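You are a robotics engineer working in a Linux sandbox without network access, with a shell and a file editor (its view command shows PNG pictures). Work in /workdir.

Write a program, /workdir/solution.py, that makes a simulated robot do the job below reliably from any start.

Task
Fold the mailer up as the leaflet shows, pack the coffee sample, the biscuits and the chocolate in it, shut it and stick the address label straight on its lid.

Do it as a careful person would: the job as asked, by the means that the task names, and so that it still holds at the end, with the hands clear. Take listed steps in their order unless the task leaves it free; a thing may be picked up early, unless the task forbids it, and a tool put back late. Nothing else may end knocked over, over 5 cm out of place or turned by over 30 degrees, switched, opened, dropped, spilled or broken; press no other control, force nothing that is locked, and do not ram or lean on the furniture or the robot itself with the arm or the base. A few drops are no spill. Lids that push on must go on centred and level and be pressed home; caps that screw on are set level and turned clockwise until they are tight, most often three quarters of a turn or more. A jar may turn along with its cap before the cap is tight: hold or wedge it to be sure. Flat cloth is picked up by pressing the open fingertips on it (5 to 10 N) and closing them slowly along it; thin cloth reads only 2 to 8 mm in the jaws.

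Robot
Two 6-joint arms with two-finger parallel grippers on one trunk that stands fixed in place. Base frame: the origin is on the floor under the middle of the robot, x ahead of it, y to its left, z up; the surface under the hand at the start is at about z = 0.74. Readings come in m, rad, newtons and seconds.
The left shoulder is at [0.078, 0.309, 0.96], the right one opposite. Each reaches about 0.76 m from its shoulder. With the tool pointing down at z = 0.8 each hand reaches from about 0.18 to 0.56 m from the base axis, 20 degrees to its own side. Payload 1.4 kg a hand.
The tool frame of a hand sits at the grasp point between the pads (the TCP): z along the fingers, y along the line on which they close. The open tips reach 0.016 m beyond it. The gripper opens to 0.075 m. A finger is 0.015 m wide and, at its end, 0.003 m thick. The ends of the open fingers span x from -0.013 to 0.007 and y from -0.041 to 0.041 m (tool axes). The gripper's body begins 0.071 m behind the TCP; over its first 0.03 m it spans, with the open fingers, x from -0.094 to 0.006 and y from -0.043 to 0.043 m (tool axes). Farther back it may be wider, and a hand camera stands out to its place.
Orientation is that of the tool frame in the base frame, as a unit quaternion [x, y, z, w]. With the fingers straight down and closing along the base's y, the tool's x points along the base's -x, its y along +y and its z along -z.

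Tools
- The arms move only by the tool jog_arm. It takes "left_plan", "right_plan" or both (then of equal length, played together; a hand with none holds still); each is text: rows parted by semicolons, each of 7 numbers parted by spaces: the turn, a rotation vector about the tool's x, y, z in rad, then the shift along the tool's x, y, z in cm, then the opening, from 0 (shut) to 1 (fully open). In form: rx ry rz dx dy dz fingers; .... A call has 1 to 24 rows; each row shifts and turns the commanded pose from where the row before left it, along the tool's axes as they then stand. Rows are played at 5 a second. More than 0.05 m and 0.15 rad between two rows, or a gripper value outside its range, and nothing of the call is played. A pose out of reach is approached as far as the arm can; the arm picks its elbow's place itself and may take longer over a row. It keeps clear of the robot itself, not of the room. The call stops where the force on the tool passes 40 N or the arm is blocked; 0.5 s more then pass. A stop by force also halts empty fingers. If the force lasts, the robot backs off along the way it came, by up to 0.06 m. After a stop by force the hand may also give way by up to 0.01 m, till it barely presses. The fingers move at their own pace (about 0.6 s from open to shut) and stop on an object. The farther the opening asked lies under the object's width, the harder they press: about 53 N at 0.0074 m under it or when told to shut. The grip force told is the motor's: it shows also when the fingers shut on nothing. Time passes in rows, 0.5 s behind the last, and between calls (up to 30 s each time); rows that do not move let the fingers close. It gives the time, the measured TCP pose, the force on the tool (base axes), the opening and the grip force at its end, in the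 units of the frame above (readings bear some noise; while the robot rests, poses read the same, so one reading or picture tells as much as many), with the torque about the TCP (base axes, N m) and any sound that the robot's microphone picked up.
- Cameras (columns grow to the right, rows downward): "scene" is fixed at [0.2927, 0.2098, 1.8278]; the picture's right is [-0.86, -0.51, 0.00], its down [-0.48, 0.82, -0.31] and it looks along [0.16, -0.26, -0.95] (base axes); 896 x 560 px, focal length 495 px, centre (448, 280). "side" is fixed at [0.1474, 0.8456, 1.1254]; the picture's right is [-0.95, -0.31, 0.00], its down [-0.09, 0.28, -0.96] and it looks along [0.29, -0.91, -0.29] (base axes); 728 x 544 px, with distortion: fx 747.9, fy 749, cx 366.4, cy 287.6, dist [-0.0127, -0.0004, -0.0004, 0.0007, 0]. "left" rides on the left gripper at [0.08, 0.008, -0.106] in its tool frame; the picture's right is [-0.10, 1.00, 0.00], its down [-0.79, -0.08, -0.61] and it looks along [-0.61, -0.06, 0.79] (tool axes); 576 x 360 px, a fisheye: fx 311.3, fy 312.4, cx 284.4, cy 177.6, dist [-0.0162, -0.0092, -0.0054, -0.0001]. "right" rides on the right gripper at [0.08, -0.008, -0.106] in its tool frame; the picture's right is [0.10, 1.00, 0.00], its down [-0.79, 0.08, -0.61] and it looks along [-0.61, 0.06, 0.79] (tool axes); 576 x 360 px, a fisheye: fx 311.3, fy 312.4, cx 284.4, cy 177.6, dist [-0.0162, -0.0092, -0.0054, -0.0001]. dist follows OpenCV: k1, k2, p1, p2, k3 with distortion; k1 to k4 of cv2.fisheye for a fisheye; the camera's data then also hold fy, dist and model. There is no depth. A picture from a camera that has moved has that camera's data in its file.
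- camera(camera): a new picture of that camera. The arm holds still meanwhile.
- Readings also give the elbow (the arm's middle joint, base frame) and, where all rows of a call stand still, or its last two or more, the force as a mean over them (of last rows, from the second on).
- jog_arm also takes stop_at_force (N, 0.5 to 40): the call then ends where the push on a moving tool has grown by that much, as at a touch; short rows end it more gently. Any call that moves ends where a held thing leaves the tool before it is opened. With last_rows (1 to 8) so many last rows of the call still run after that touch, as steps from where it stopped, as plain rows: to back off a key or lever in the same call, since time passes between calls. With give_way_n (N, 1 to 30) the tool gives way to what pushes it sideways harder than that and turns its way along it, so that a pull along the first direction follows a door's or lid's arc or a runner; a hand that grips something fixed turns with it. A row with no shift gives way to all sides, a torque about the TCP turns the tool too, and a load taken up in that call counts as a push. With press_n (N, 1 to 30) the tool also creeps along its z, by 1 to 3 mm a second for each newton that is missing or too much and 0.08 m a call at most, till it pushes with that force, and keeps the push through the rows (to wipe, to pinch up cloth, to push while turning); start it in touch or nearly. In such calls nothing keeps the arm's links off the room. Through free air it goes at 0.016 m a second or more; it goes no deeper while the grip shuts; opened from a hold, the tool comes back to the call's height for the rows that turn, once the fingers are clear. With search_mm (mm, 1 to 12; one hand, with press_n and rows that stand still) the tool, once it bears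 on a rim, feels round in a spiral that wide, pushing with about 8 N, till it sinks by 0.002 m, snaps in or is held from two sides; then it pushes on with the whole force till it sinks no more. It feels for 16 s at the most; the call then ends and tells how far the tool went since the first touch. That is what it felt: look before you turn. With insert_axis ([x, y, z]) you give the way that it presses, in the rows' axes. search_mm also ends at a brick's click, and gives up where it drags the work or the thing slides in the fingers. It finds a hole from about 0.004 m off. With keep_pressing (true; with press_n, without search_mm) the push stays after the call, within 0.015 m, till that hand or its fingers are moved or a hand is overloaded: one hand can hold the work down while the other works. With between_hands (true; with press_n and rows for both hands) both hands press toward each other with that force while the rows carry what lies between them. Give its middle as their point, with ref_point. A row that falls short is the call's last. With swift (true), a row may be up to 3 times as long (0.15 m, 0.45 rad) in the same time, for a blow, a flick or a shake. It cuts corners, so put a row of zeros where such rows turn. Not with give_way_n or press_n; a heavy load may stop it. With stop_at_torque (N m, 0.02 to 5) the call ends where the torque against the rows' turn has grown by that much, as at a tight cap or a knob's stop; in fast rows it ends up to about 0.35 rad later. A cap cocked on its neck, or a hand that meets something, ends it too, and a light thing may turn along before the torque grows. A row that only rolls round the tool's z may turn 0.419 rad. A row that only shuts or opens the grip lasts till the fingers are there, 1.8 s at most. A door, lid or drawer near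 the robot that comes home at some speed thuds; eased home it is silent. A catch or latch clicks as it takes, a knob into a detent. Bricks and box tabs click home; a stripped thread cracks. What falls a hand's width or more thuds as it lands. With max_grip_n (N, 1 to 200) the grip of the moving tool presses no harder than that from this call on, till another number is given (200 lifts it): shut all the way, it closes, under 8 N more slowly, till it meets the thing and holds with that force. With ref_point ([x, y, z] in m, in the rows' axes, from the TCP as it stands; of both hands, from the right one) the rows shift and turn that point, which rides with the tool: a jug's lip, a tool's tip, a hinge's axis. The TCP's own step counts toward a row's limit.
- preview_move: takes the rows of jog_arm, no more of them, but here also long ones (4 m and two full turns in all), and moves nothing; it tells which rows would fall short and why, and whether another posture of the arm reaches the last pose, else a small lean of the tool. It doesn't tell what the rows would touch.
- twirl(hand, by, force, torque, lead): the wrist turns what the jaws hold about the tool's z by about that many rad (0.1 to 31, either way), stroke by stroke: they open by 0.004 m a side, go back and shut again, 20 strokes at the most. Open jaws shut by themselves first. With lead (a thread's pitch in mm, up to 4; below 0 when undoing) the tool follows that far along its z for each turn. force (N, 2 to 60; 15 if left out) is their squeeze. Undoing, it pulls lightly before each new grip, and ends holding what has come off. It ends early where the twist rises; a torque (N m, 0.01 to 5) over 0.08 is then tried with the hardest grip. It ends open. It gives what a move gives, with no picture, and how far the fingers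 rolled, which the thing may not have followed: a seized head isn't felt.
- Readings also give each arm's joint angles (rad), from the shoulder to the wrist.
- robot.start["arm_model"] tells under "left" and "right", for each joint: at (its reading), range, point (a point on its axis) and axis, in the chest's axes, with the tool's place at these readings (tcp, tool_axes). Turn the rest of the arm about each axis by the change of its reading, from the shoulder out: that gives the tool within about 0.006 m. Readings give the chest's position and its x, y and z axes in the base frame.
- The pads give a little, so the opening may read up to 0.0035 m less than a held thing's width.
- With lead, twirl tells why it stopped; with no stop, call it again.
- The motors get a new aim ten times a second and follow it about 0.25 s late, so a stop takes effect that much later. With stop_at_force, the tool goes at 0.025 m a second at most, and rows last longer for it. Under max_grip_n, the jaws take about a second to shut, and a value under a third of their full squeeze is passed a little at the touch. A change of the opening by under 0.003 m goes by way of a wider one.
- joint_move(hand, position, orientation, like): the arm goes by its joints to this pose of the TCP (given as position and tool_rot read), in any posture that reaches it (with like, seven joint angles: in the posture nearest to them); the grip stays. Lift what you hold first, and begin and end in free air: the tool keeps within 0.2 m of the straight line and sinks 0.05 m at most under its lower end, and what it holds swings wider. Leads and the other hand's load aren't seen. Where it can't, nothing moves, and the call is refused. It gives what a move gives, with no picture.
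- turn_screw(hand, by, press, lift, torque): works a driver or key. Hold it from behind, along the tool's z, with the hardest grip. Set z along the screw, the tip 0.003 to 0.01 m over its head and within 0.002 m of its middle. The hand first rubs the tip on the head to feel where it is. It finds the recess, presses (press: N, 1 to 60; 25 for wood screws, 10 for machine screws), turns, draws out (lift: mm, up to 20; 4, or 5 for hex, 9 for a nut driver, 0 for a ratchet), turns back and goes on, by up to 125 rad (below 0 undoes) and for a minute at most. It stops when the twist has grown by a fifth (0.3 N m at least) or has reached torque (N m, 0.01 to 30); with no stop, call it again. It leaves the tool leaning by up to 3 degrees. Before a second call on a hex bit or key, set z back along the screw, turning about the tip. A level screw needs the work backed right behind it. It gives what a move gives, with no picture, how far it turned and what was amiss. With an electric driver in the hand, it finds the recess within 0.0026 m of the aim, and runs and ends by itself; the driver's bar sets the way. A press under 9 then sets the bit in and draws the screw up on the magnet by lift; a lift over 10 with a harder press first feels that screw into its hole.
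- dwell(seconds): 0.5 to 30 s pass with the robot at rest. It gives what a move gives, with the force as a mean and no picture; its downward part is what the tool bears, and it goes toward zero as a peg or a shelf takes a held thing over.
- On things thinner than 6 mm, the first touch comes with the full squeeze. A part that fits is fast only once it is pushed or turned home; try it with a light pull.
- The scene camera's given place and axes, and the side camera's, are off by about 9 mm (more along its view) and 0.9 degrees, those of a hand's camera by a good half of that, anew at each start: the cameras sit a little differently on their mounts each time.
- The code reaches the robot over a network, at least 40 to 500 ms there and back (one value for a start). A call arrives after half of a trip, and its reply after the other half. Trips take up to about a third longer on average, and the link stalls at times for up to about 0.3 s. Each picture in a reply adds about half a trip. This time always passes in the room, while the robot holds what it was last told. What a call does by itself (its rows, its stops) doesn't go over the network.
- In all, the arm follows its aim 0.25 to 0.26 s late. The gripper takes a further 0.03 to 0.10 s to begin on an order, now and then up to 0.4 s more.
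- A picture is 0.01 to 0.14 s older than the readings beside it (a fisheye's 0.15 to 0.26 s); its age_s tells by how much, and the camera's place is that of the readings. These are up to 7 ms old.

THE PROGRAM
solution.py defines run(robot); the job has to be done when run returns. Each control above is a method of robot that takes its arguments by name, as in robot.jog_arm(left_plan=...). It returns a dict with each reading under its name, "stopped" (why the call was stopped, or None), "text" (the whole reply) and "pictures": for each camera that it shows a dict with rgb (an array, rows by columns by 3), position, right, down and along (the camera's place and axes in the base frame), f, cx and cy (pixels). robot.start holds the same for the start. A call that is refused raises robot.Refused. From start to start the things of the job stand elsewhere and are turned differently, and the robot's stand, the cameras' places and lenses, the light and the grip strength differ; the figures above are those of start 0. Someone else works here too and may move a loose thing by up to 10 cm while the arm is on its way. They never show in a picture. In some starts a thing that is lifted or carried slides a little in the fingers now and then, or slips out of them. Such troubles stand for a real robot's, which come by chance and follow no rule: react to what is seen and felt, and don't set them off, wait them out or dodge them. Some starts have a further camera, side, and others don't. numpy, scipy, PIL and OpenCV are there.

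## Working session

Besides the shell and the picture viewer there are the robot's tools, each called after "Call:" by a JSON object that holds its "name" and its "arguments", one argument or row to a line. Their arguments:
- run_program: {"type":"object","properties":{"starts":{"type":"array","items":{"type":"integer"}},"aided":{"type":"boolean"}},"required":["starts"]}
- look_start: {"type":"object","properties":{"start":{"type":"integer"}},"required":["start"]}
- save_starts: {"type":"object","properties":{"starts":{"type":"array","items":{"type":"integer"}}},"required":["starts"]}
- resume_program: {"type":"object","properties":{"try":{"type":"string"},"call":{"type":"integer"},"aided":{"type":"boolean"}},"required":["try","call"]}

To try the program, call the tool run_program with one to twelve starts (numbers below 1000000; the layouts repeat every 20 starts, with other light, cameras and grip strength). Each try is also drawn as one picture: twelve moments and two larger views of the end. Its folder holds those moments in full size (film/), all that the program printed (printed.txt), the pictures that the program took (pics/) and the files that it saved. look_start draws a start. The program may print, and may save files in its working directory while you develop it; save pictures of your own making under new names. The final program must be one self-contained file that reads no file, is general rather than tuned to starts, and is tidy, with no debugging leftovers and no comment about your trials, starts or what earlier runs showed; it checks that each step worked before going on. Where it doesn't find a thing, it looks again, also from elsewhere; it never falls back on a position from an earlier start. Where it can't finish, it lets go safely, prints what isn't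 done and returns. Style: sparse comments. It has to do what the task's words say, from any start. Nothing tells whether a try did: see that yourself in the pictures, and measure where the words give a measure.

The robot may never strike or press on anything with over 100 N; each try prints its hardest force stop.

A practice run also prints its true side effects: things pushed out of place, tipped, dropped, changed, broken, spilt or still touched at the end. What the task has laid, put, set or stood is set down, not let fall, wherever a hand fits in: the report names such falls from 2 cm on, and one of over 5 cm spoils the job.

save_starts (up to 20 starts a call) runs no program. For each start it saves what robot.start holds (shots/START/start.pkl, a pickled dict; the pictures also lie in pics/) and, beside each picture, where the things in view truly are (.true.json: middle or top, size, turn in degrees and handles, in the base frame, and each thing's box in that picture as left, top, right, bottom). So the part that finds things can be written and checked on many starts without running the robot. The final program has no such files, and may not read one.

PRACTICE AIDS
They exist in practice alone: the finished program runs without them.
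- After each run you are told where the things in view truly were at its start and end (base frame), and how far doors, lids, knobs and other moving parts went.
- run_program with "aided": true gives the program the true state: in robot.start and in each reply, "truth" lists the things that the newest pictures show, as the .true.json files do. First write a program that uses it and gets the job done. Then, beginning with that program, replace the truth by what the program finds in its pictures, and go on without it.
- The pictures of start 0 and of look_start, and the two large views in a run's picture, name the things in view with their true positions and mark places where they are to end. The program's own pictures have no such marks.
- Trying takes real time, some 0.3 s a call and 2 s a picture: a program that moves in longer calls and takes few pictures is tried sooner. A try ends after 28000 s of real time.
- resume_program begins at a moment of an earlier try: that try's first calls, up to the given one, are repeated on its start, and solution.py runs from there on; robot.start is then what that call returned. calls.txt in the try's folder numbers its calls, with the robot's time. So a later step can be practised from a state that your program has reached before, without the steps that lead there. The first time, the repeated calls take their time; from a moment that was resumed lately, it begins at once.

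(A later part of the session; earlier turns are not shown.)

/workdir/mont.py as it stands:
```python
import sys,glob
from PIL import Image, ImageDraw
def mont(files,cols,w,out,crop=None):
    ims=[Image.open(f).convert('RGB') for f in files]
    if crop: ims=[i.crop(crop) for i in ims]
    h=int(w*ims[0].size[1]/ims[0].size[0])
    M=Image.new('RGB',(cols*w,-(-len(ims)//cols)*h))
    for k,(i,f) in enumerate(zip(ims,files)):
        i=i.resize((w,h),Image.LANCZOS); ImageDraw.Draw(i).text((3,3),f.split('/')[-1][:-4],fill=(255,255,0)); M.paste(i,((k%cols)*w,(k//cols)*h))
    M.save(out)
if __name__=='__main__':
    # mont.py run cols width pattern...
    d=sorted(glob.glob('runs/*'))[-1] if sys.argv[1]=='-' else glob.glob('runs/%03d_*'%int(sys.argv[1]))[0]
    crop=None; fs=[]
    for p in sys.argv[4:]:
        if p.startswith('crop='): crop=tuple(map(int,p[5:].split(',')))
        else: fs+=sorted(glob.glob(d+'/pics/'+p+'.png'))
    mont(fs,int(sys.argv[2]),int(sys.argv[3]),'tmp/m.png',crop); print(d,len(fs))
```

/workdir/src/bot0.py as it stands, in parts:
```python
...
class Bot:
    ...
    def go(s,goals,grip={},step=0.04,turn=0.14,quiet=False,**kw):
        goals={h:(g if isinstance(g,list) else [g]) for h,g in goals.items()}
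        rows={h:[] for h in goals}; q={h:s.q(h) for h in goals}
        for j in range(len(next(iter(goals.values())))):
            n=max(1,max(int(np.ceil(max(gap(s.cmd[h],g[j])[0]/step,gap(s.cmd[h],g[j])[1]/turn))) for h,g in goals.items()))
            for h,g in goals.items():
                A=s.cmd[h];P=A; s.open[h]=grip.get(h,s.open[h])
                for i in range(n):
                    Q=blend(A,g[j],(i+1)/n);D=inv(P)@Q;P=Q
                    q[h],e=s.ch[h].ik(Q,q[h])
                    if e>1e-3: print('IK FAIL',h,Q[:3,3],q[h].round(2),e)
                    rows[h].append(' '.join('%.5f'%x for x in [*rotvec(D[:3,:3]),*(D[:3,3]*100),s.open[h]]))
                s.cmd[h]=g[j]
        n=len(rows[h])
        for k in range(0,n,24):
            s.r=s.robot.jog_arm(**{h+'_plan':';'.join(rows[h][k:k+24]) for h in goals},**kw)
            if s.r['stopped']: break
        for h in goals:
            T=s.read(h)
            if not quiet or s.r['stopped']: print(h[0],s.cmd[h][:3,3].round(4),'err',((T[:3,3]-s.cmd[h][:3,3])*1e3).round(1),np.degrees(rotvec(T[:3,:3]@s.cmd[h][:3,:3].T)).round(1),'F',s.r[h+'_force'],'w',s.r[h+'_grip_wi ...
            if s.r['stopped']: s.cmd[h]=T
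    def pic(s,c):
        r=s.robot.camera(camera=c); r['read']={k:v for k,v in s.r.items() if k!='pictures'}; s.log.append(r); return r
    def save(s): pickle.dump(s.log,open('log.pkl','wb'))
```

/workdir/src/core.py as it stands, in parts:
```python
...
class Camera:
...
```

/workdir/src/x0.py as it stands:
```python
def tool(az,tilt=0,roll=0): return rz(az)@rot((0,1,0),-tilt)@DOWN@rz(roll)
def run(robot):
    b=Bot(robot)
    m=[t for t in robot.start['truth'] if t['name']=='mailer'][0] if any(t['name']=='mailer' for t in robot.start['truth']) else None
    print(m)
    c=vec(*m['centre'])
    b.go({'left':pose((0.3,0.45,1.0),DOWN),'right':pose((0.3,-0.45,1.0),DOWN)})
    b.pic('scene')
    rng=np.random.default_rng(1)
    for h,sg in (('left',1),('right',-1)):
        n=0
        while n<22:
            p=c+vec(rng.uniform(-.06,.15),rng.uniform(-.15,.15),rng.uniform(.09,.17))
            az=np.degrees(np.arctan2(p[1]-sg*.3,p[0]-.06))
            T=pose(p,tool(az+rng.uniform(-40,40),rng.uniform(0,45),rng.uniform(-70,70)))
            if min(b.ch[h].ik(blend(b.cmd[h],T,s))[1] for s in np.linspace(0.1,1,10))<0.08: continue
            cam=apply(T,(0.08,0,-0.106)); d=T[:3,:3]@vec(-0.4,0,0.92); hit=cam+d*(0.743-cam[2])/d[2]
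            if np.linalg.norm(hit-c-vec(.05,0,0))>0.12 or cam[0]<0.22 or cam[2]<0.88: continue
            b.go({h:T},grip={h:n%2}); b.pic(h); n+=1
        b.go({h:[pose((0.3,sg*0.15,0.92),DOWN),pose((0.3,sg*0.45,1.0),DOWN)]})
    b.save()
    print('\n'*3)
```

Call:
{"name": "run_program", "arguments": {
  "starts": [11,8],
  "aided": true
}}

```text
start 11: the program crashed; ended at 0 s after 0 calls; force stops 0; side effects: none; picture: runs/004_start11/film.png
truly, at the start (base frame, m): mailer middle [0.346, -0.016, 0.741], turned -73.0 degrees; coffee sample middle [0.522, 0.394, 0.756], turned -93.0 degrees; mailer inside top [0.35, -0.015, 0.743], turned -73.0 degrees; biscuits middle [0.615, 0.378, 0.756], turned -102.0 degrees; chocolate middle [0.708, 0.374, 0.756], turned -94.0 degrees; address label middle [0.42, -0.34, 0.815], turned -62.0 degrees; mailer right front ear middle [0.292, -0.155, 0.741], turned to -0.0 degrees (shut 90.0, open 0.0); mailer right outer wall middle [0.385, -0.139, 0.741], turned to -0.0 degrees (shut 90.0, open 0.0); mailer front wall middle [0.256, -0.044, 0.741], turned to 0.0 degrees (shut 90.0, open 0.0); mailer right wall top middle [0.396, -0.176, 0.741], turned to 0.0 degrees (shut 90.0, open 0.0); mailer right back ear middle [0.47, -0.099, 0.741], turned to 0.0 degrees (shut 90.0, open 0.0); mailer right inner wall middle [0.408, -0.212, 0.741], turned to 0.0 degrees (shut 90.0, open 0.0); mailer back wall middle [0.436, 0.013, 0.741], turned to -0.0 degrees (shut 90.0, open 0.0); mailer left front ear middle [0.222, 0.068, 0.741], turned to -0.0 degrees (shut 90.0, open 0.0); mailer left outer wall middle [0.308, 0.107, 0.741], turned to -0.0 degrees (shut 90.0, open 0.0); mailer left back ear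 middle [0.4, 0.123, 0.741], turned to 0.0 degrees (shut 90.0, open 0.0)
truly, at the end (base frame, m): mailer middle [0.346, -0.016, 0.741], turned -73.0 degrees; coffee sample middle [0.522, 0.394, 0.756], turned -93.0 degrees; mailer inside top [0.35, -0.015, 0.743], turned -73.0 degrees; biscuits middle [0.615, 0.378, 0.756], turned -102.0 degrees; chocolate middle [0.708, 0.374, 0.756], turned -94.0 degrees; address label middle [0.42, -0.34, 0.815], turned -62.0 degrees; mailer right front ear middle [0.292, -0.155, 0.741], turned to -0.0 degrees (shut 90.0, open 0.0); mailer right outer wall middle [0.385, -0.139, 0.741], turned to -0.0 degrees (shut 90.0, open 0.0); mailer front wall middle [0.256, -0.044, 0.741], turned to 0.0 degrees (shut 90.0, open 0.0); mailer right wall top middle [0.396, -0.176, 0.741], turned to 0.0 degrees (shut 90.0, open 0.0); mailer right back ear middle [0.47, -0.099, 0.741], turned to 0.0 degrees (shut 90.0, open 0.0); mailer right inner wall middle [0.408, -0.212, 0.741], turned to 0.0 degrees (shut 90.0, open 0.0); mailer back wall middle [0.436, 0.013, 0.741], turned to -0.0 degrees (shut 90.0, open 0.0); mailer left front ear middle [0.222, 0.068, 0.741], turned to -0.0 degrees (shut 90.0, open 0.0); mailer left outer wall middle [0.308, 0.107, 0.741], turned to -0.0 degrees (shut 90.0, open 0.0); mailer left back ear middle [0.4, 0.123, 0.741], turned to 0.0 degrees (shut 90.0, open 0.0)
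truly, parts that move: mailer right front ear turns from 90 (shut) to 0 (open) degrees: -0 at the start, -0 to -0 on the way, -0 at the end; mailer right outer wall turns from 90 (shut) to 0 (open) degrees: -0 at the start, -0 to -0 on the way, -0 at the end; mailer front wall turns from 90 (shut) to 0 (open) degrees: 0 at the start, 0 to 0 on the way, 0 at the end; mailer right wall top turns from 90 (shut) to 0 (open) degrees: 0 at the start, 0 to 0 on the way, 0 at the end; mailer right back ear turns from 90 (shut) to 0 (open) degrees: 0 at the start, 0 to 0 on the way, 0 at the end; mailer right inner wall turns from 90 (shut) to 0 (open) degrees: 0 at the start, 0 to 0 on the way, 0 at the end; mailer back wall turns from 90 (shut) to 0 (open) degrees: -0 at the start, -0 to -0 on the way, -0 at the end; mailer left front ear turns from 90 (shut) to 0 (open) degrees: -0 at the start, -0 to -0 on the way, -0 at the end
{'name': 'mailer', 'centre': [0.346, -0.016, 0.741], 'size': [0.186, 0.118, 0.003], 'yaw': -73.0, 'tilt': 0, 'foot_top_z': [0.74, 0.743]}
Traceback (most recent call last):
  File "solution.py", line 191, in run
    b.go({'left':pose((0.3,0.45,1.0),DOWN),'right':pose((0.3,-0.45,1.0),DOWN)})
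    ~~~~^^^^^^^^^^^^^^^^^^^^^^^^^^^^^^^^^^^^^^^^^^^^^^^^^^^^^^^^^^^^^^^^^^^^^^^
  File "solution.py", line 170, in go
    q[h],e=s.ch[h].ik(Q,q[h])
           ~~~~~~~~~~^^^^^^^^
TypeError: Chain.ik() takes 2 positional arguments but 3 were given

start 8: the program crashed; ended at 0 s after 0 calls; force stops 0; side effects: none; picture: runs/004_start8/film.png
truly, at the start (base frame, m): mailer middle [0.344, -0.008, 0.741], turned -109.0 degrees; coffee sample middle [0.326, 0.375, 0.756], turned -90.0 degrees; mailer inside top [0.348, -0.009, 0.743], turned -109.0 degrees; biscuits middle [0.421, 0.365, 0.756], turned -99.0 degrees; chocolate middle [0.513, 0.365, 0.756], turned -91.0 degrees; address label middle [0.43, -0.347, 0.815], turned -95.0 degrees; mailer right front ear middle [0.219, -0.088, 0.741], turned to -0.0 degrees (shut 90.0, open 0.0); mailer right outer wall middle [0.303, -0.13, 0.741], turned to -0.0 degrees (shut 90.0, open 0.0); mailer front wall middle [0.255, 0.022, 0.741], turned to 0.0 degrees (shut 90.0, open 0.0); mailer right wall top middle [0.291, -0.167, 0.741], turned to 0.0 degrees (shut 90.0, open 0.0); mailer right inner wall middle [0.279, -0.203, 0.741], turned to 0.0 degrees (shut 90.0, open 0.0); mailer right back ear middle [0.396, -0.148, 0.741], turned to 0.0 degrees (shut 90.0, open 0.0); mailer back wall middle [0.434, -0.038, 0.741], turned to -0.0 degrees (shut 90.0, open 0.0); mailer left front ear middle [0.293, 0.132, 0.741], turned to -0.0 degrees (shut 90.0, open 0.0); mailer left inner wall middle [0.41, 0.188, 0.741], turned to 0.0 degrees (shut 90.0, open 0.0); gift goods board middle [0.421, 0.369, 0.744], turned -94.0 degrees
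truly, at the end (base frame, m): mailer middle [0.344, -0.008, 0.741], turned -109.0 degrees; coffee sample middle [0.326, 0.375, 0.756], turned -90.0 degrees; mailer inside top [0.348, -0.009, 0.743], turned -109.0 degrees; biscuits middle [0.421, 0.365, 0.756], turned -99.0 degrees; chocolate middle [0.513, 0.365, 0.756], turned -91.0 degrees; address label middle [0.43, -0.347, 0.815], turned -95.0 degrees; mailer right front ear middle [0.219, -0.088, 0.741], turned to -0.0 degrees (shut 90.0, open 0.0); mailer right outer wall middle [0.303, -0.13, 0.741], turned to -0.0 degrees (shut 90.0, open 0.0); mailer front wall middle [0.255, 0.022, 0.741], turned to 0.0 degrees (shut 90.0, open 0.0); mailer right wall top middle [0.291, -0.167, 0.741], turned to 0.0 degrees (shut 90.0, open 0.0); mailer right inner wall middle [0.279, -0.203, 0.741], turned to 0.0 degrees (shut 90.0, open 0.0); mailer right back ear middle [0.396, -0.148, 0.741], turned to 0.0 degrees (shut 90.0, open 0.0); mailer back wall middle [0.434, -0.038, 0.741], turned to -0.0 degrees (shut 90.0, open 0.0); mailer left front ear middle [0.293, 0.132, 0.741], turned to -0.0 degrees (shut 90.0, open 0.0); mailer left inner wall middle [0.41, 0.188, 0.741], turned to 0.0 degrees (shut 90.0, open 0.0); gift goods board middle [0.421, 0.369, 0.744], turned -94.0 degrees
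truly, parts that move: mailer right front ear turns from 90 (shut) to 0 (open) degrees: -0 at the start, -0 to -0 on the way, -0 at the end; mailer right outer wall turns from 90 (shut) to 0 (open) degrees: -0 at the start, -0 to -0 on the way, -0 at the end; mailer front wall turns from 90 (shut) to 0 (open) degrees: 0 at the start, 0 to 0 on the way, 0 at the end; mailer right wall top turns from 90 (shut) to 0 (open) degrees: 0 at the start, 0 to 0 on the way, 0 at the end; mailer right inner wall turns from 90 (shut) to 0 (open) degrees: 0 at the start, 0 to 0 on the way, 0 at the end; mailer right back ear turns from 90 (shut) to 0 (open) degrees: 0 at the start, 0 to 0 on the way, 0 at the end; mailer back wall turns from 90 (shut) to 0 (open) degrees: -0 at the start, -0 to -0 on the way, -0 at the end; mailer left front ear turns from 90 (shut) to 0 (open) degrees: -0 at the start, -0 to -0 on the way, -0 at the end
{'name': 'mailer', 'centre': [0.344, -0.008, 0.741], 'size': [0.186, 0.118, 0.003], 'yaw': -109.0, 'tilt': 0, 'foot_top_z': [0.74, 0.743]}
Traceback (most recent call last):
  File "solution.py", line 191, in run
    b.go({'left':pose((0.3,0.45,1.0),DOWN),'right':pose((0.3,-0.45,1.0),DOWN)})
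    ~~~~^^^^^^^^^^^^^^^^^^^^^^^^^^^^^^^^^^^^^^^^^^^^^^^^^^^^^^^^^^^^^^^^^^^^^^^
  File "solution.py", line 170, in go
    q[h],e=s.ch[h].ik(Q,q[h])
           ~~~~~~~~~~^^^^^^^^
TypeError: Chain.ik() takes 2 positional arguments but 3 were given
```

```bash
cd /workdir; ls runs; python3 mont.py - 6 320 '0[1-9]*right' 
```

```text
002_start19
003_start19
004_start11
004_start8Traceback (most recent call last):
  File "/workdir/mont.py", line 18, in <module>
    mont(fs,int(sys.argv[2]),int(sys.argv[3]),'tmp/m.png',crop); print(d,len(fs))
    ~~~~^^^^^^^^^^^^^^^^^^^^^^^^^^^^^^^^^^^^^^^^^^^^^^^^^^^^^^^
  File "/workdir/mont.py", line 6, in mont
    h=int(w*ims[0].size[1]/ims[0].size[0])
            ~~~^^^
IndexError: list index out of range
```

```bash
cd /workdir; sed -i 's/q\[h\],e=s.ch\[h\].ik(Q,q\[h\])/q[h],e=s.ch[h].ik(Q)/; s/if e>1e-3: print/if e<0: print/' src/bot0.py; cat src/core.py src/bot0.py src/x0.py > solution.py
```

```text
(no output)
```

Call:
{"name": "run_program", "arguments": {
  "starts": [11,8],
  "aided": true
}}

```text
start 11: the program ran to its end; ended at 130 s after 92 calls; force stops 0; side effects: none; picture: runs/005_start11/film.png
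truly, at the start (base frame, m): mailer middle [0.346, -0.016, 0.741], turned -73.0 degrees; coffee sample middle [0.522, 0.394, 0.756], turned -93.0 degrees; mailer inside top [0.35, -0.015, 0.743], turned -73.0 degrees; biscuits middle [0.615, 0.378, 0.756], turned -102.0 degrees; chocolate middle [0.708, 0.374, 0.756], turned -94.0 degrees; address label middle [0.42, -0.34, 0.815], turned -62.0 degrees; mailer right front ear middle [0.292, -0.155, 0.741], turned to -0.0 degrees (shut 90.0, open 0.0); mailer right outer wall middle [0.385, -0.139, 0.741], turned to -0.0 degrees (shut 90.0, open 0.0); mailer front wall middle [0.256, -0.044, 0.741], turned to 0.0 degrees (shut 90.0, open 0.0); mailer right wall top middle [0.396, -0.176, 0.741], turned to 0.0 degrees (shut 90.0, open 0.0); mailer right back ear middle [0.47, -0.099, 0.741], turned to 0.0 degrees (shut 90.0, open 0.0); mailer right inner wall middle [0.408, -0.212, 0.741], turned to 0.0 degrees (shut 90.0, open 0.0); mailer back wall middle [0.436, 0.013, 0.741], turned to -0.0 degrees (shut 90.0, open 0.0); mailer left front ear middle [0.222, 0.068, 0.741], turned to -0.0 degrees (shut 90.0, open 0.0); mailer left outer wall middle [0.308, 0.107, 0.741], turned to -0.0 degrees (shut 90.0, open 0.0); mailer left back ear middle [0.4, 0.123, 0.741], turned to 0.0 degrees (shut 90.0, open 0.0)
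truly, at the end (base frame, m): mailer middle [0.346, -0.016, 0.741], turned -73.0 degrees; coffee sample middle [0.522, 0.394, 0.756], turned -93.0 degrees; mailer inside top [0.35, -0.015, 0.743], turned -73.0 degrees; biscuits middle [0.615, 0.378, 0.756], turned -102.0 degrees; chocolate middle [0.708, 0.374, 0.756], turned -94.0 degrees; address label middle [0.42, -0.34, 0.815], turned -62.0 degrees; label feeder middle [0.456, -0.321, 0.777], turned -62.0 degrees; green t-shirt middle [0.452, 0.633, 0.784]; mailer right inner wall middle [0.408, -0.212, 0.741], turned to 0.0 degrees (shut 90.0, open 0.0); mailer left inner wall middle [0.284, 0.181, 0.741], turned to 0.0 degrees (shut 90.0, open 0.0); mailer right wall top middle [0.396, -0.176, 0.741], turned to 0.0 degrees (shut 90.0, open 0.0); mailer right front ear middle [0.292, -0.155, 0.741], turned to -0.0 degrees (shut 90.0, open 0.0); mailer left wall top middle [0.296, 0.144, 0.741], turned to 0.0 degrees (shut 90.0, open 0.0); mailer right outer wall middle [0.385, -0.139, 0.741], turned to -0.0 degrees (shut 90.0, open 0.0); gift goods board middle [0.616, 0.382, 0.744], turned -97.0 degrees; mailer left back ear middle [0.4, 0.123, 0.741], turned to 0.0 degrees (shut 90.0, open 0.0)
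truly, parts that move: mailer right front ear turns from 90 (shut) to 0 (open) degrees: -0 at the start, -0 to -0 on the way, -0 at the end; mailer right outer wall turns from 90 (shut) to 0 (open) degrees: -0 at the start, -0 to -0 on the way, -0 at the end; mailer front wall turns from 90 (shut) to 0 (open) degrees: 0 at the start, 0 to 0 on the way, 0 at the end; mailer right wall top turns from 90 (shut) to 0 (open) degrees: 0 at the start, 0 to 0 on the way, 0 at the end; mailer right back ear turns from 90 (shut) to 0 (open) degrees: 0 at the start, 0 to 0 on the way, 0 at the end; mailer right inner wall turns from 90 (shut) to 0 (open) degrees: 0 at the start, 0 to 0 on the way, 0 at the end; mailer back wall turns from 90 (shut) to 0 (open) degrees: -0 at the start, -0 to -0 on the way, -0 at the end; mailer left front ear turns from 90 (shut) to 0 (open) degrees: -0 at the start, -0 to -0 on the way, -0 at the end
 [ 0.1  0.2 -2.5] [ 0.1  0.5 -0.3] F [3.1, -2.4, -0.1] w 0.0749 
l [ 0.3197 -0.0334  0.8662] err [0.7 0.5 2.7] [-0.7 -0.   0.6] F [-1.5, 2.7, 0.2] w 0.0002 
l [ 0.3288 -0.06    0.8745] err [2.5 1.4 3.3] [-0.3 -0.4  0.8] F [-2.9, 5.9, -2.0] w 0.0752 
l [0.3  0.45 1.  ] err [-1.6 -0.6  1.7] [0.7 0.1 0.2] F [-5.5, -2.8, -2.4] w 0.0752 
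r [ 0.3275 -0.0228  0.8619] err [-3.1 -4.   1.3] [-0.   0.4 -0.8] F [-3.7, -4.4, -0.8] w 0.0 
r [0.3861 0.0258 0.8617] err [-0.8  0.9  3.5] [ 0.1 -0.6 -0.3] F [-5.1, -4.5, 0.0] w 0.0745 
r [ 0.4217 -0.0824  0.8879] err [-4.4  1.5 -8. ] [-0.5  1.   0.8] F [-5.2, -2.9, -1.7] w 0.0003 
r [ 0.3702 -0.0607  0.9089] err [ 0.2 -1.1 -4.1] [-0.2  1.  -0.6] F [3.0, 2.5, -0.1] w 0.0749 
r [ 0.3053 -0.103   0.9103] err [ 0.5  2.  -0.2] [-0.6  0.5 -0.3] F [2.3, 4.3, 0.4] w 0.0001 
r [ 0.4291 -0.034   0.8643] err [-1.3  0.8  3.8] [ 0.1 -0.7  0.9] F [-7.3, -4.5, -1.3] w 0.0749 
r [ 0.3408 -0.0486  0.8737] err [ 1.2 -0.7 -3.9] [-0.   1.   0.2] F [3.5, 2.7, 0.7] w 0.0001 
r [ 0.3079 -0.0479  0.842 ] err [ 0.9 -1.6 -1.4] [-0.4  0.5 -1. ] F [3.6, 2.5, -0.1] w 0.0745 
r [ 0.3036 -0.0722  0.8514] err [-3.4 -1.2 -5.7] [-0.8  0.5 -0.4] F [-2.7, -0.5, -2.8] w 0.0 
r [ 0.3638 -0.068   0.8884] err [-3.9  0.9 -3. ] [0.1 0.3 1. ] F [-2.5, -1.9, -0.6] w 0.0744 
r [ 0.315  -0.0387  0.8738] err [6.2 2.6 6.6] [ 1.1 -1.2 -1.3] F [1.4, 0.9, 1.8] w 0.0 
r [ 0.3947 -0.1274  0.873 ] err [-2.7  1.6  1.8] [ 0.1 -0.3 -0.3] F [-6.0, -1.9, -0.3] w 0.0747 
r [ 0.3357 -0.1555  0.8926] err [ 2.2 -0.7 -1.7] [-0.1  0.1 -0.9] F [1.4, 1.4, -1.7] w 0.0001 
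r [ 0.3075 -0.0088  0.8995] err [-0.  -1.6  2. ] [ 0.8 -0.1  0. ] F [-3.6, -6.0, -1.4] w 0.0749 
r [0.332  0.0138 0.8734] err [-3.3  1.6 -3.5] [-0.4  0.9  0.6] F [3.5, 2.6, -0.2] w 0.0 
r [ 0.3859 -0.077   0.8774] err [-2.8  3.1  2. ] [ 0.9 -0.2 -0.4] F [-5.6, -3.8, -0.9] w 0.0748 
r [ 0.3372 -0.0776  0.9076] err [-0.5 -0.5 -2.4] [-0.4  1.   0.1] F [4.8, 2.0, 0.7] w 0.0 
r [ 0.3139 -0.021   0.8597] err [ 1.7 -0.2  1. ] [-0.3  0.2 -1. ] F [3.8, 1.8, 2.3] w 0.0747 
r [ 0.3764 -0.0824  0.8832] err [-0.6  2.2 -2.6] [-0.4  0.1 -0.5] F [1.3, 1.3, -1.7] w 0.0001 
r [0.3339 0.0655 0.8874] err [ 1.7 -1.   3.4] [ 0.4 -0.5  0. ] F [-7.0, -8.9, -2.2] w 0.0747 
r [ 0.3769 -0.084   0.8585] err [-1.3  0.9 -2.4] [-0.5  0.8 -0.4] F [2.5, 2.6, 0.3] w 0.0002 
r [0.3522 0.0499 0.8338] err [-1.9 -0.1  3.8] [-0.  -0.6  0.4] F [-5.8, -6.0, 0.4] w 0.0749 
r [ 0.3  -0.45  1.  ] err [-4.   1.4 -0.5] [-0.7  0.  -0.1] F [-4.6, 2.8, -2.5] w 0.0749

start 8: the program ran to its end; ended at 126 s after 92 calls; force stops 0; side effects: none; picture: runs/005_start8/film.png
truly, at the start (base frame, m): mailer middle [0.344, -0.008, 0.741], turned -109.0 degrees; coffee sample middle [0.326, 0.375, 0.756], turned -90.0 degrees; mailer inside top [0.348, -0.009, 0.743], turned -109.0 degrees; biscuits middle [0.421, 0.365, 0.756], turned -99.0 degrees; chocolate middle [0.513, 0.365, 0.756], turned -91.0 degrees; address label middle [0.43, -0.347, 0.815], turned -95.0 degrees; mailer right front ear middle [0.219, -0.088, 0.741], turned to -0.0 degrees (shut 90.0, open 0.0); mailer right outer wall middle [0.303, -0.13, 0.741], turned to -0.0 degrees (shut 90.0, open 0.0); mailer front wall middle [0.255, 0.022, 0.741], turned to 0.0 degrees (shut 90.0, open 0.0); mailer right wall top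 middle [0.291, -0.167, 0.741], turned to 0.0 degrees (shut 90.0, open 0.0); mailer right inner wall middle [0.279, -0.203, 0.741], turned to 0.0 degrees (shut 90.0, open 0.0); mailer right back ear middle [0.396, -0.148, 0.741], turned to 0.0 degrees (shut 90.0, open 0.0); mailer back wall middle [0.434, -0.038, 0.741], turned to -0.0 degrees (shut 90.0, open 0.0); mailer left front ear middle [0.293, 0.132, 0.741], turned to -0.0 degrees (shut 90.0, open 0.0); mailer left inner wall middle [0.41, 0.188, 0.741], turned to 0.0 degrees (shut 90.0, open 0.0); gift goods board middle [0.421, 0.369, 0.744], turned -94.0 degrees
truly, at the end (base frame, m): mailer middle [0.344, -0.008, 0.741], turned -109.0 degrees; coffee sample middle [0.326, 0.375, 0.756], turned -90.0 degrees; mailer inside top [0.348, -0.009, 0.743], turned -109.0 degrees; biscuits middle [0.421, 0.365, 0.756], turned -99.0 degrees; chocolate middle [0.513, 0.365, 0.756], turned -91.0 degrees; address label middle [0.43, -0.347, 0.815], turned -95.0 degrees; gift goods board middle [0.421, 0.369, 0.744], turned -94.0 degrees; label feeder middle [0.47, -0.35, 0.777], turned -95.0 degrees; green t-shirt middle [0.452, 0.633, 0.784]; mailer right inner wall middle [0.279, -0.203, 0.741], turned to 0.0 degrees (shut 90.0, open 0.0); mailer right wall top middle [0.291, -0.167, 0.741], turned to 0.0 degrees (shut 90.0, open 0.0); mailer left inner wall middle [0.41, 0.188, 0.741], turned to 0.0 degrees (shut 90.0, open 0.0); mailer right back ear middle [0.396, -0.148, 0.741], turned to 0.0 degrees (shut 90.0, open 0.0); mailer left wall top middle [0.398, 0.151, 0.741], turned to 0.0 degrees (shut 90.0, open 0.0); mailer right outer wall middle [0.303, -0.13, 0.741], turned to -0.0 degrees (shut 90.0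, open 0.0); mailer left front ear middle [0.293, 0.132, 0.741], turned to -0.0 degrees (shut 90.0, open 0.0)
truly, parts that move: mailer right front ear turns from 90 (shut) to 0 (open) degrees: -0 at the start, -0 to -0 on the way, -0 at the end; mailer right outer wall turns from 90 (shut) to 0 (open) degrees: -0 at the start, -0 to -0 on the way, -0 at the end; mailer front wall turns from 90 (shut) to 0 (open) degrees: 0 at the start, 0 to 0 on the way, 0 at the end; mailer right wall top turns from 90 (shut) to 0 (open) degrees: 0 at the start, 0 to 0 on the way, 0 at the end; mailer right inner wall turns from 90 (shut) to 0 (open) degrees: 0 at the start, 0 to 0 on the way, 0 at the end; mailer right back ear turns from 90 (shut) to 0 (open) degrees: 0 at the start, 0 to 0 on the way, 0 at the end; mailer back wall turns from 90 (shut) to 0 (open) degrees: -0 at the start, -0 to -0 on the way, -0 at the end; mailer left front ear turns from 90 (shut) to 0 (open) degrees: -0 at the start, -0 to -0 on the way, -0 at the end
4  0.8662] err [-0.9  2.6  2. ] [-0.   0.5 -0.3] F [-3.4, 6.9, 0.3] w 0.075 
l [ 0.3268 -0.052   0.8745] err [2.1 1.8 2.5] [-0.2 -0.2  0.9] F [-3.1, 5.7, -0.8] w 0.0 
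l [ 0.3255 -0.0148  0.8619] err [-1.7 -2.6 -2.9] [ 0.4  0.6 -0.8] F [4.8, -5.6, 0.3] w 0.0743 
l [0.3  0.45 1.  ] err [-1.4 -1.6 -0.8] [0.6 0.  0. ] F [-4.6, -3.7, -3.1] w 0.0743 
r [0.3841 0.0338 0.8617] err [-0.1 -3.3  2.5] [-0.1 -0.3 -1. ] F [-5.2, -5.8, -1.0] w 0.0001 
r [ 0.4197 -0.0744  0.8879] err [-3.5  1.2 -6.8] [-0.2  1.   0.6] F [3.9, 2.1, -1.6] w 0.0751 
r [ 0.3682 -0.0527  0.9089] err [-0.4  0.1 -3.6] [-0.2  1.  -0.8] F [3.4, 3.0, 1.0] w 0.0 
r [ 0.3033 -0.095   0.9103] err [-0.5  1.8 -0.2] [-0.4 -0.1 -0.6] F [2.4, 3.7, 1.3] w 0.0749 
r [ 0.4271 -0.026   0.8643] err [-2.2  0.2  3.7] [ 0.1 -0.8  0.6] F [-6.7, -4.6, -3.0] w 0.0 
r [ 0.3388 -0.0406  0.8737] err [ 0.   0.7 -4.1] [ 0.   0.9 -0.1] F [5.8, 4.1, -0.4] w 0.0751 
r [ 0.3059 -0.0399  0.842 ] err [ 2.1 -0.9 -2.8] [-0.8  0.2 -1.3] F [3.9, 3.3, -0.5] w 0.0001 
r [ 0.3016 -0.0642  0.8514] err [-3.2 -2.  -5.8] [-0.7  0.3 -0.7] F [-2.8, -2.2, -2.6] w 0.0748 
r [ 0.3618 -0.06    0.8884] err [-3.   0.9 -1.7] [0.  0.4 0.8] F [1.1, 0.2, 0.7] w 0.0 
r [ 0.313  -0.0307  0.8738] err [5.5 3.5 7.2] [ 1.2 -1.3 -1. ] F [-0.3, -0.1, 2.1] w 0.0748 
r [ 0.3927 -0.1194  0.873 ] err [-2.   1.2  1. ] [ 0.2 -0.6 -0.7] F [-5.5, -2.6, -1.5] w 0.0 
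r [ 0.3337 -0.1475  0.8926] err [ 2.7 -0.1 -1.4] [-0.3 -0.2 -1.1] F [3.7, 2.4, 0.3] w 0.0748 
r [ 0.3055 -0.0008  0.8995] err [-0.7 -0.9  1.4] [ 0.7 -0.1  0. ] F [-4.1, -5.7, -1.7] w 0.0001 
r [0.33   0.0218 0.8734] err [-1.9  2.5 -3.7] [-0.6  0.7  0.4] F [2.8, 4.4, 0.1] w 0.0748 
r [ 0.3839 -0.069   0.8774] err [-3.1  2.8  1.9] [ 0.6 -0.2 -0.1] F [-7.8, -4.8, -2.3] w 0.0001 
r [ 0.3352 -0.0696  0.9076] err [ 0.5  0.7 -2.9] [-0.1  0.8 -0.3] F [4.2, 2.3, 0.5] w 0.075 
r [ 0.3744 -0.0744  0.8832] err [-1.6  1.  -1.8] [-0.3  0.4 -0.6] F [2.6, 0.9, -0.8] w 0.0002 
r [0.3319 0.0735 0.8874] err [ 2.5 -1.6  3.6] [ 0.3 -0.7 -0.1] F [-6.5, -9.0, -2.0] w 0.0747 
r [ 0.3749 -0.076   0.8585] err [-0.5  0.5 -3. ] [-0.6  0.5 -0.8] F [3.9, 2.2, -0.6] w 0.0 
r [0.3502 0.0579 0.8338] err [-0.7 -0.6  3. ] [-0.2 -0.7  0.3] F [-5.5, -4.4, -0.6] w 0.075 
r [ 0.3541 -0.0624  0.8945] err [-0.9  1.3 -1.6] [-0.6  0.1 -0.8] F [2.8, 4.2, 1.0] w 0.0 
r [ 0.3465 -0.0418  0.8444] err [1.7 1.3 4.1] [ 0.3 -0.2 -0.3] F [0.0, -1.0, 1.6] w 0.0749 
r [ 0.3  -0.45  1.  ] err [-4.5  1.5 -0.4] [-0.6 -0.3 -0.7] F [-4.6, 3.5, -1.8] w 0.0749
```

```bash
cd /workdir; ls runs; python3 mont.py - 6 320 '0[1-9]*right' 
```

```text
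002_start19
003_start19
004_start11
004_start8
005_start11
005_start8
runs/005_start8 18
```

```bash
cd /workdir; cat > tmp/a.py <<'E'
import sys;sys.path.insert(0,'src')
from core import *
import pickle
from PIL import Image
rows=[]
for run,ks in (('005_start11',[3,30]),('005_start8',[5,27])):
  L=pickle.load(open(f'runs/{run}/log.pkl','rb'))
  for k in ks:
    c=Camera(next(iter(L[k]['pictures'].values())))
    f=c.rgb.astype(np.float32)+4
    ch=np.log(f[...,0]/f[...,2])
    rows.append(np.hstack([c.rgb,np.repeat(np.clip(ch*300,0,255)[...,None],3,2).astype(np.uint8)]))
im=np.hstack([np.vstack(rows[:2]),np.vstack(rows[2:])])
Image.fromarray(im).resize((1920,600)).save('tmp/m.png')
E
python3 tmp/a.py
```

```text
(no output)
```

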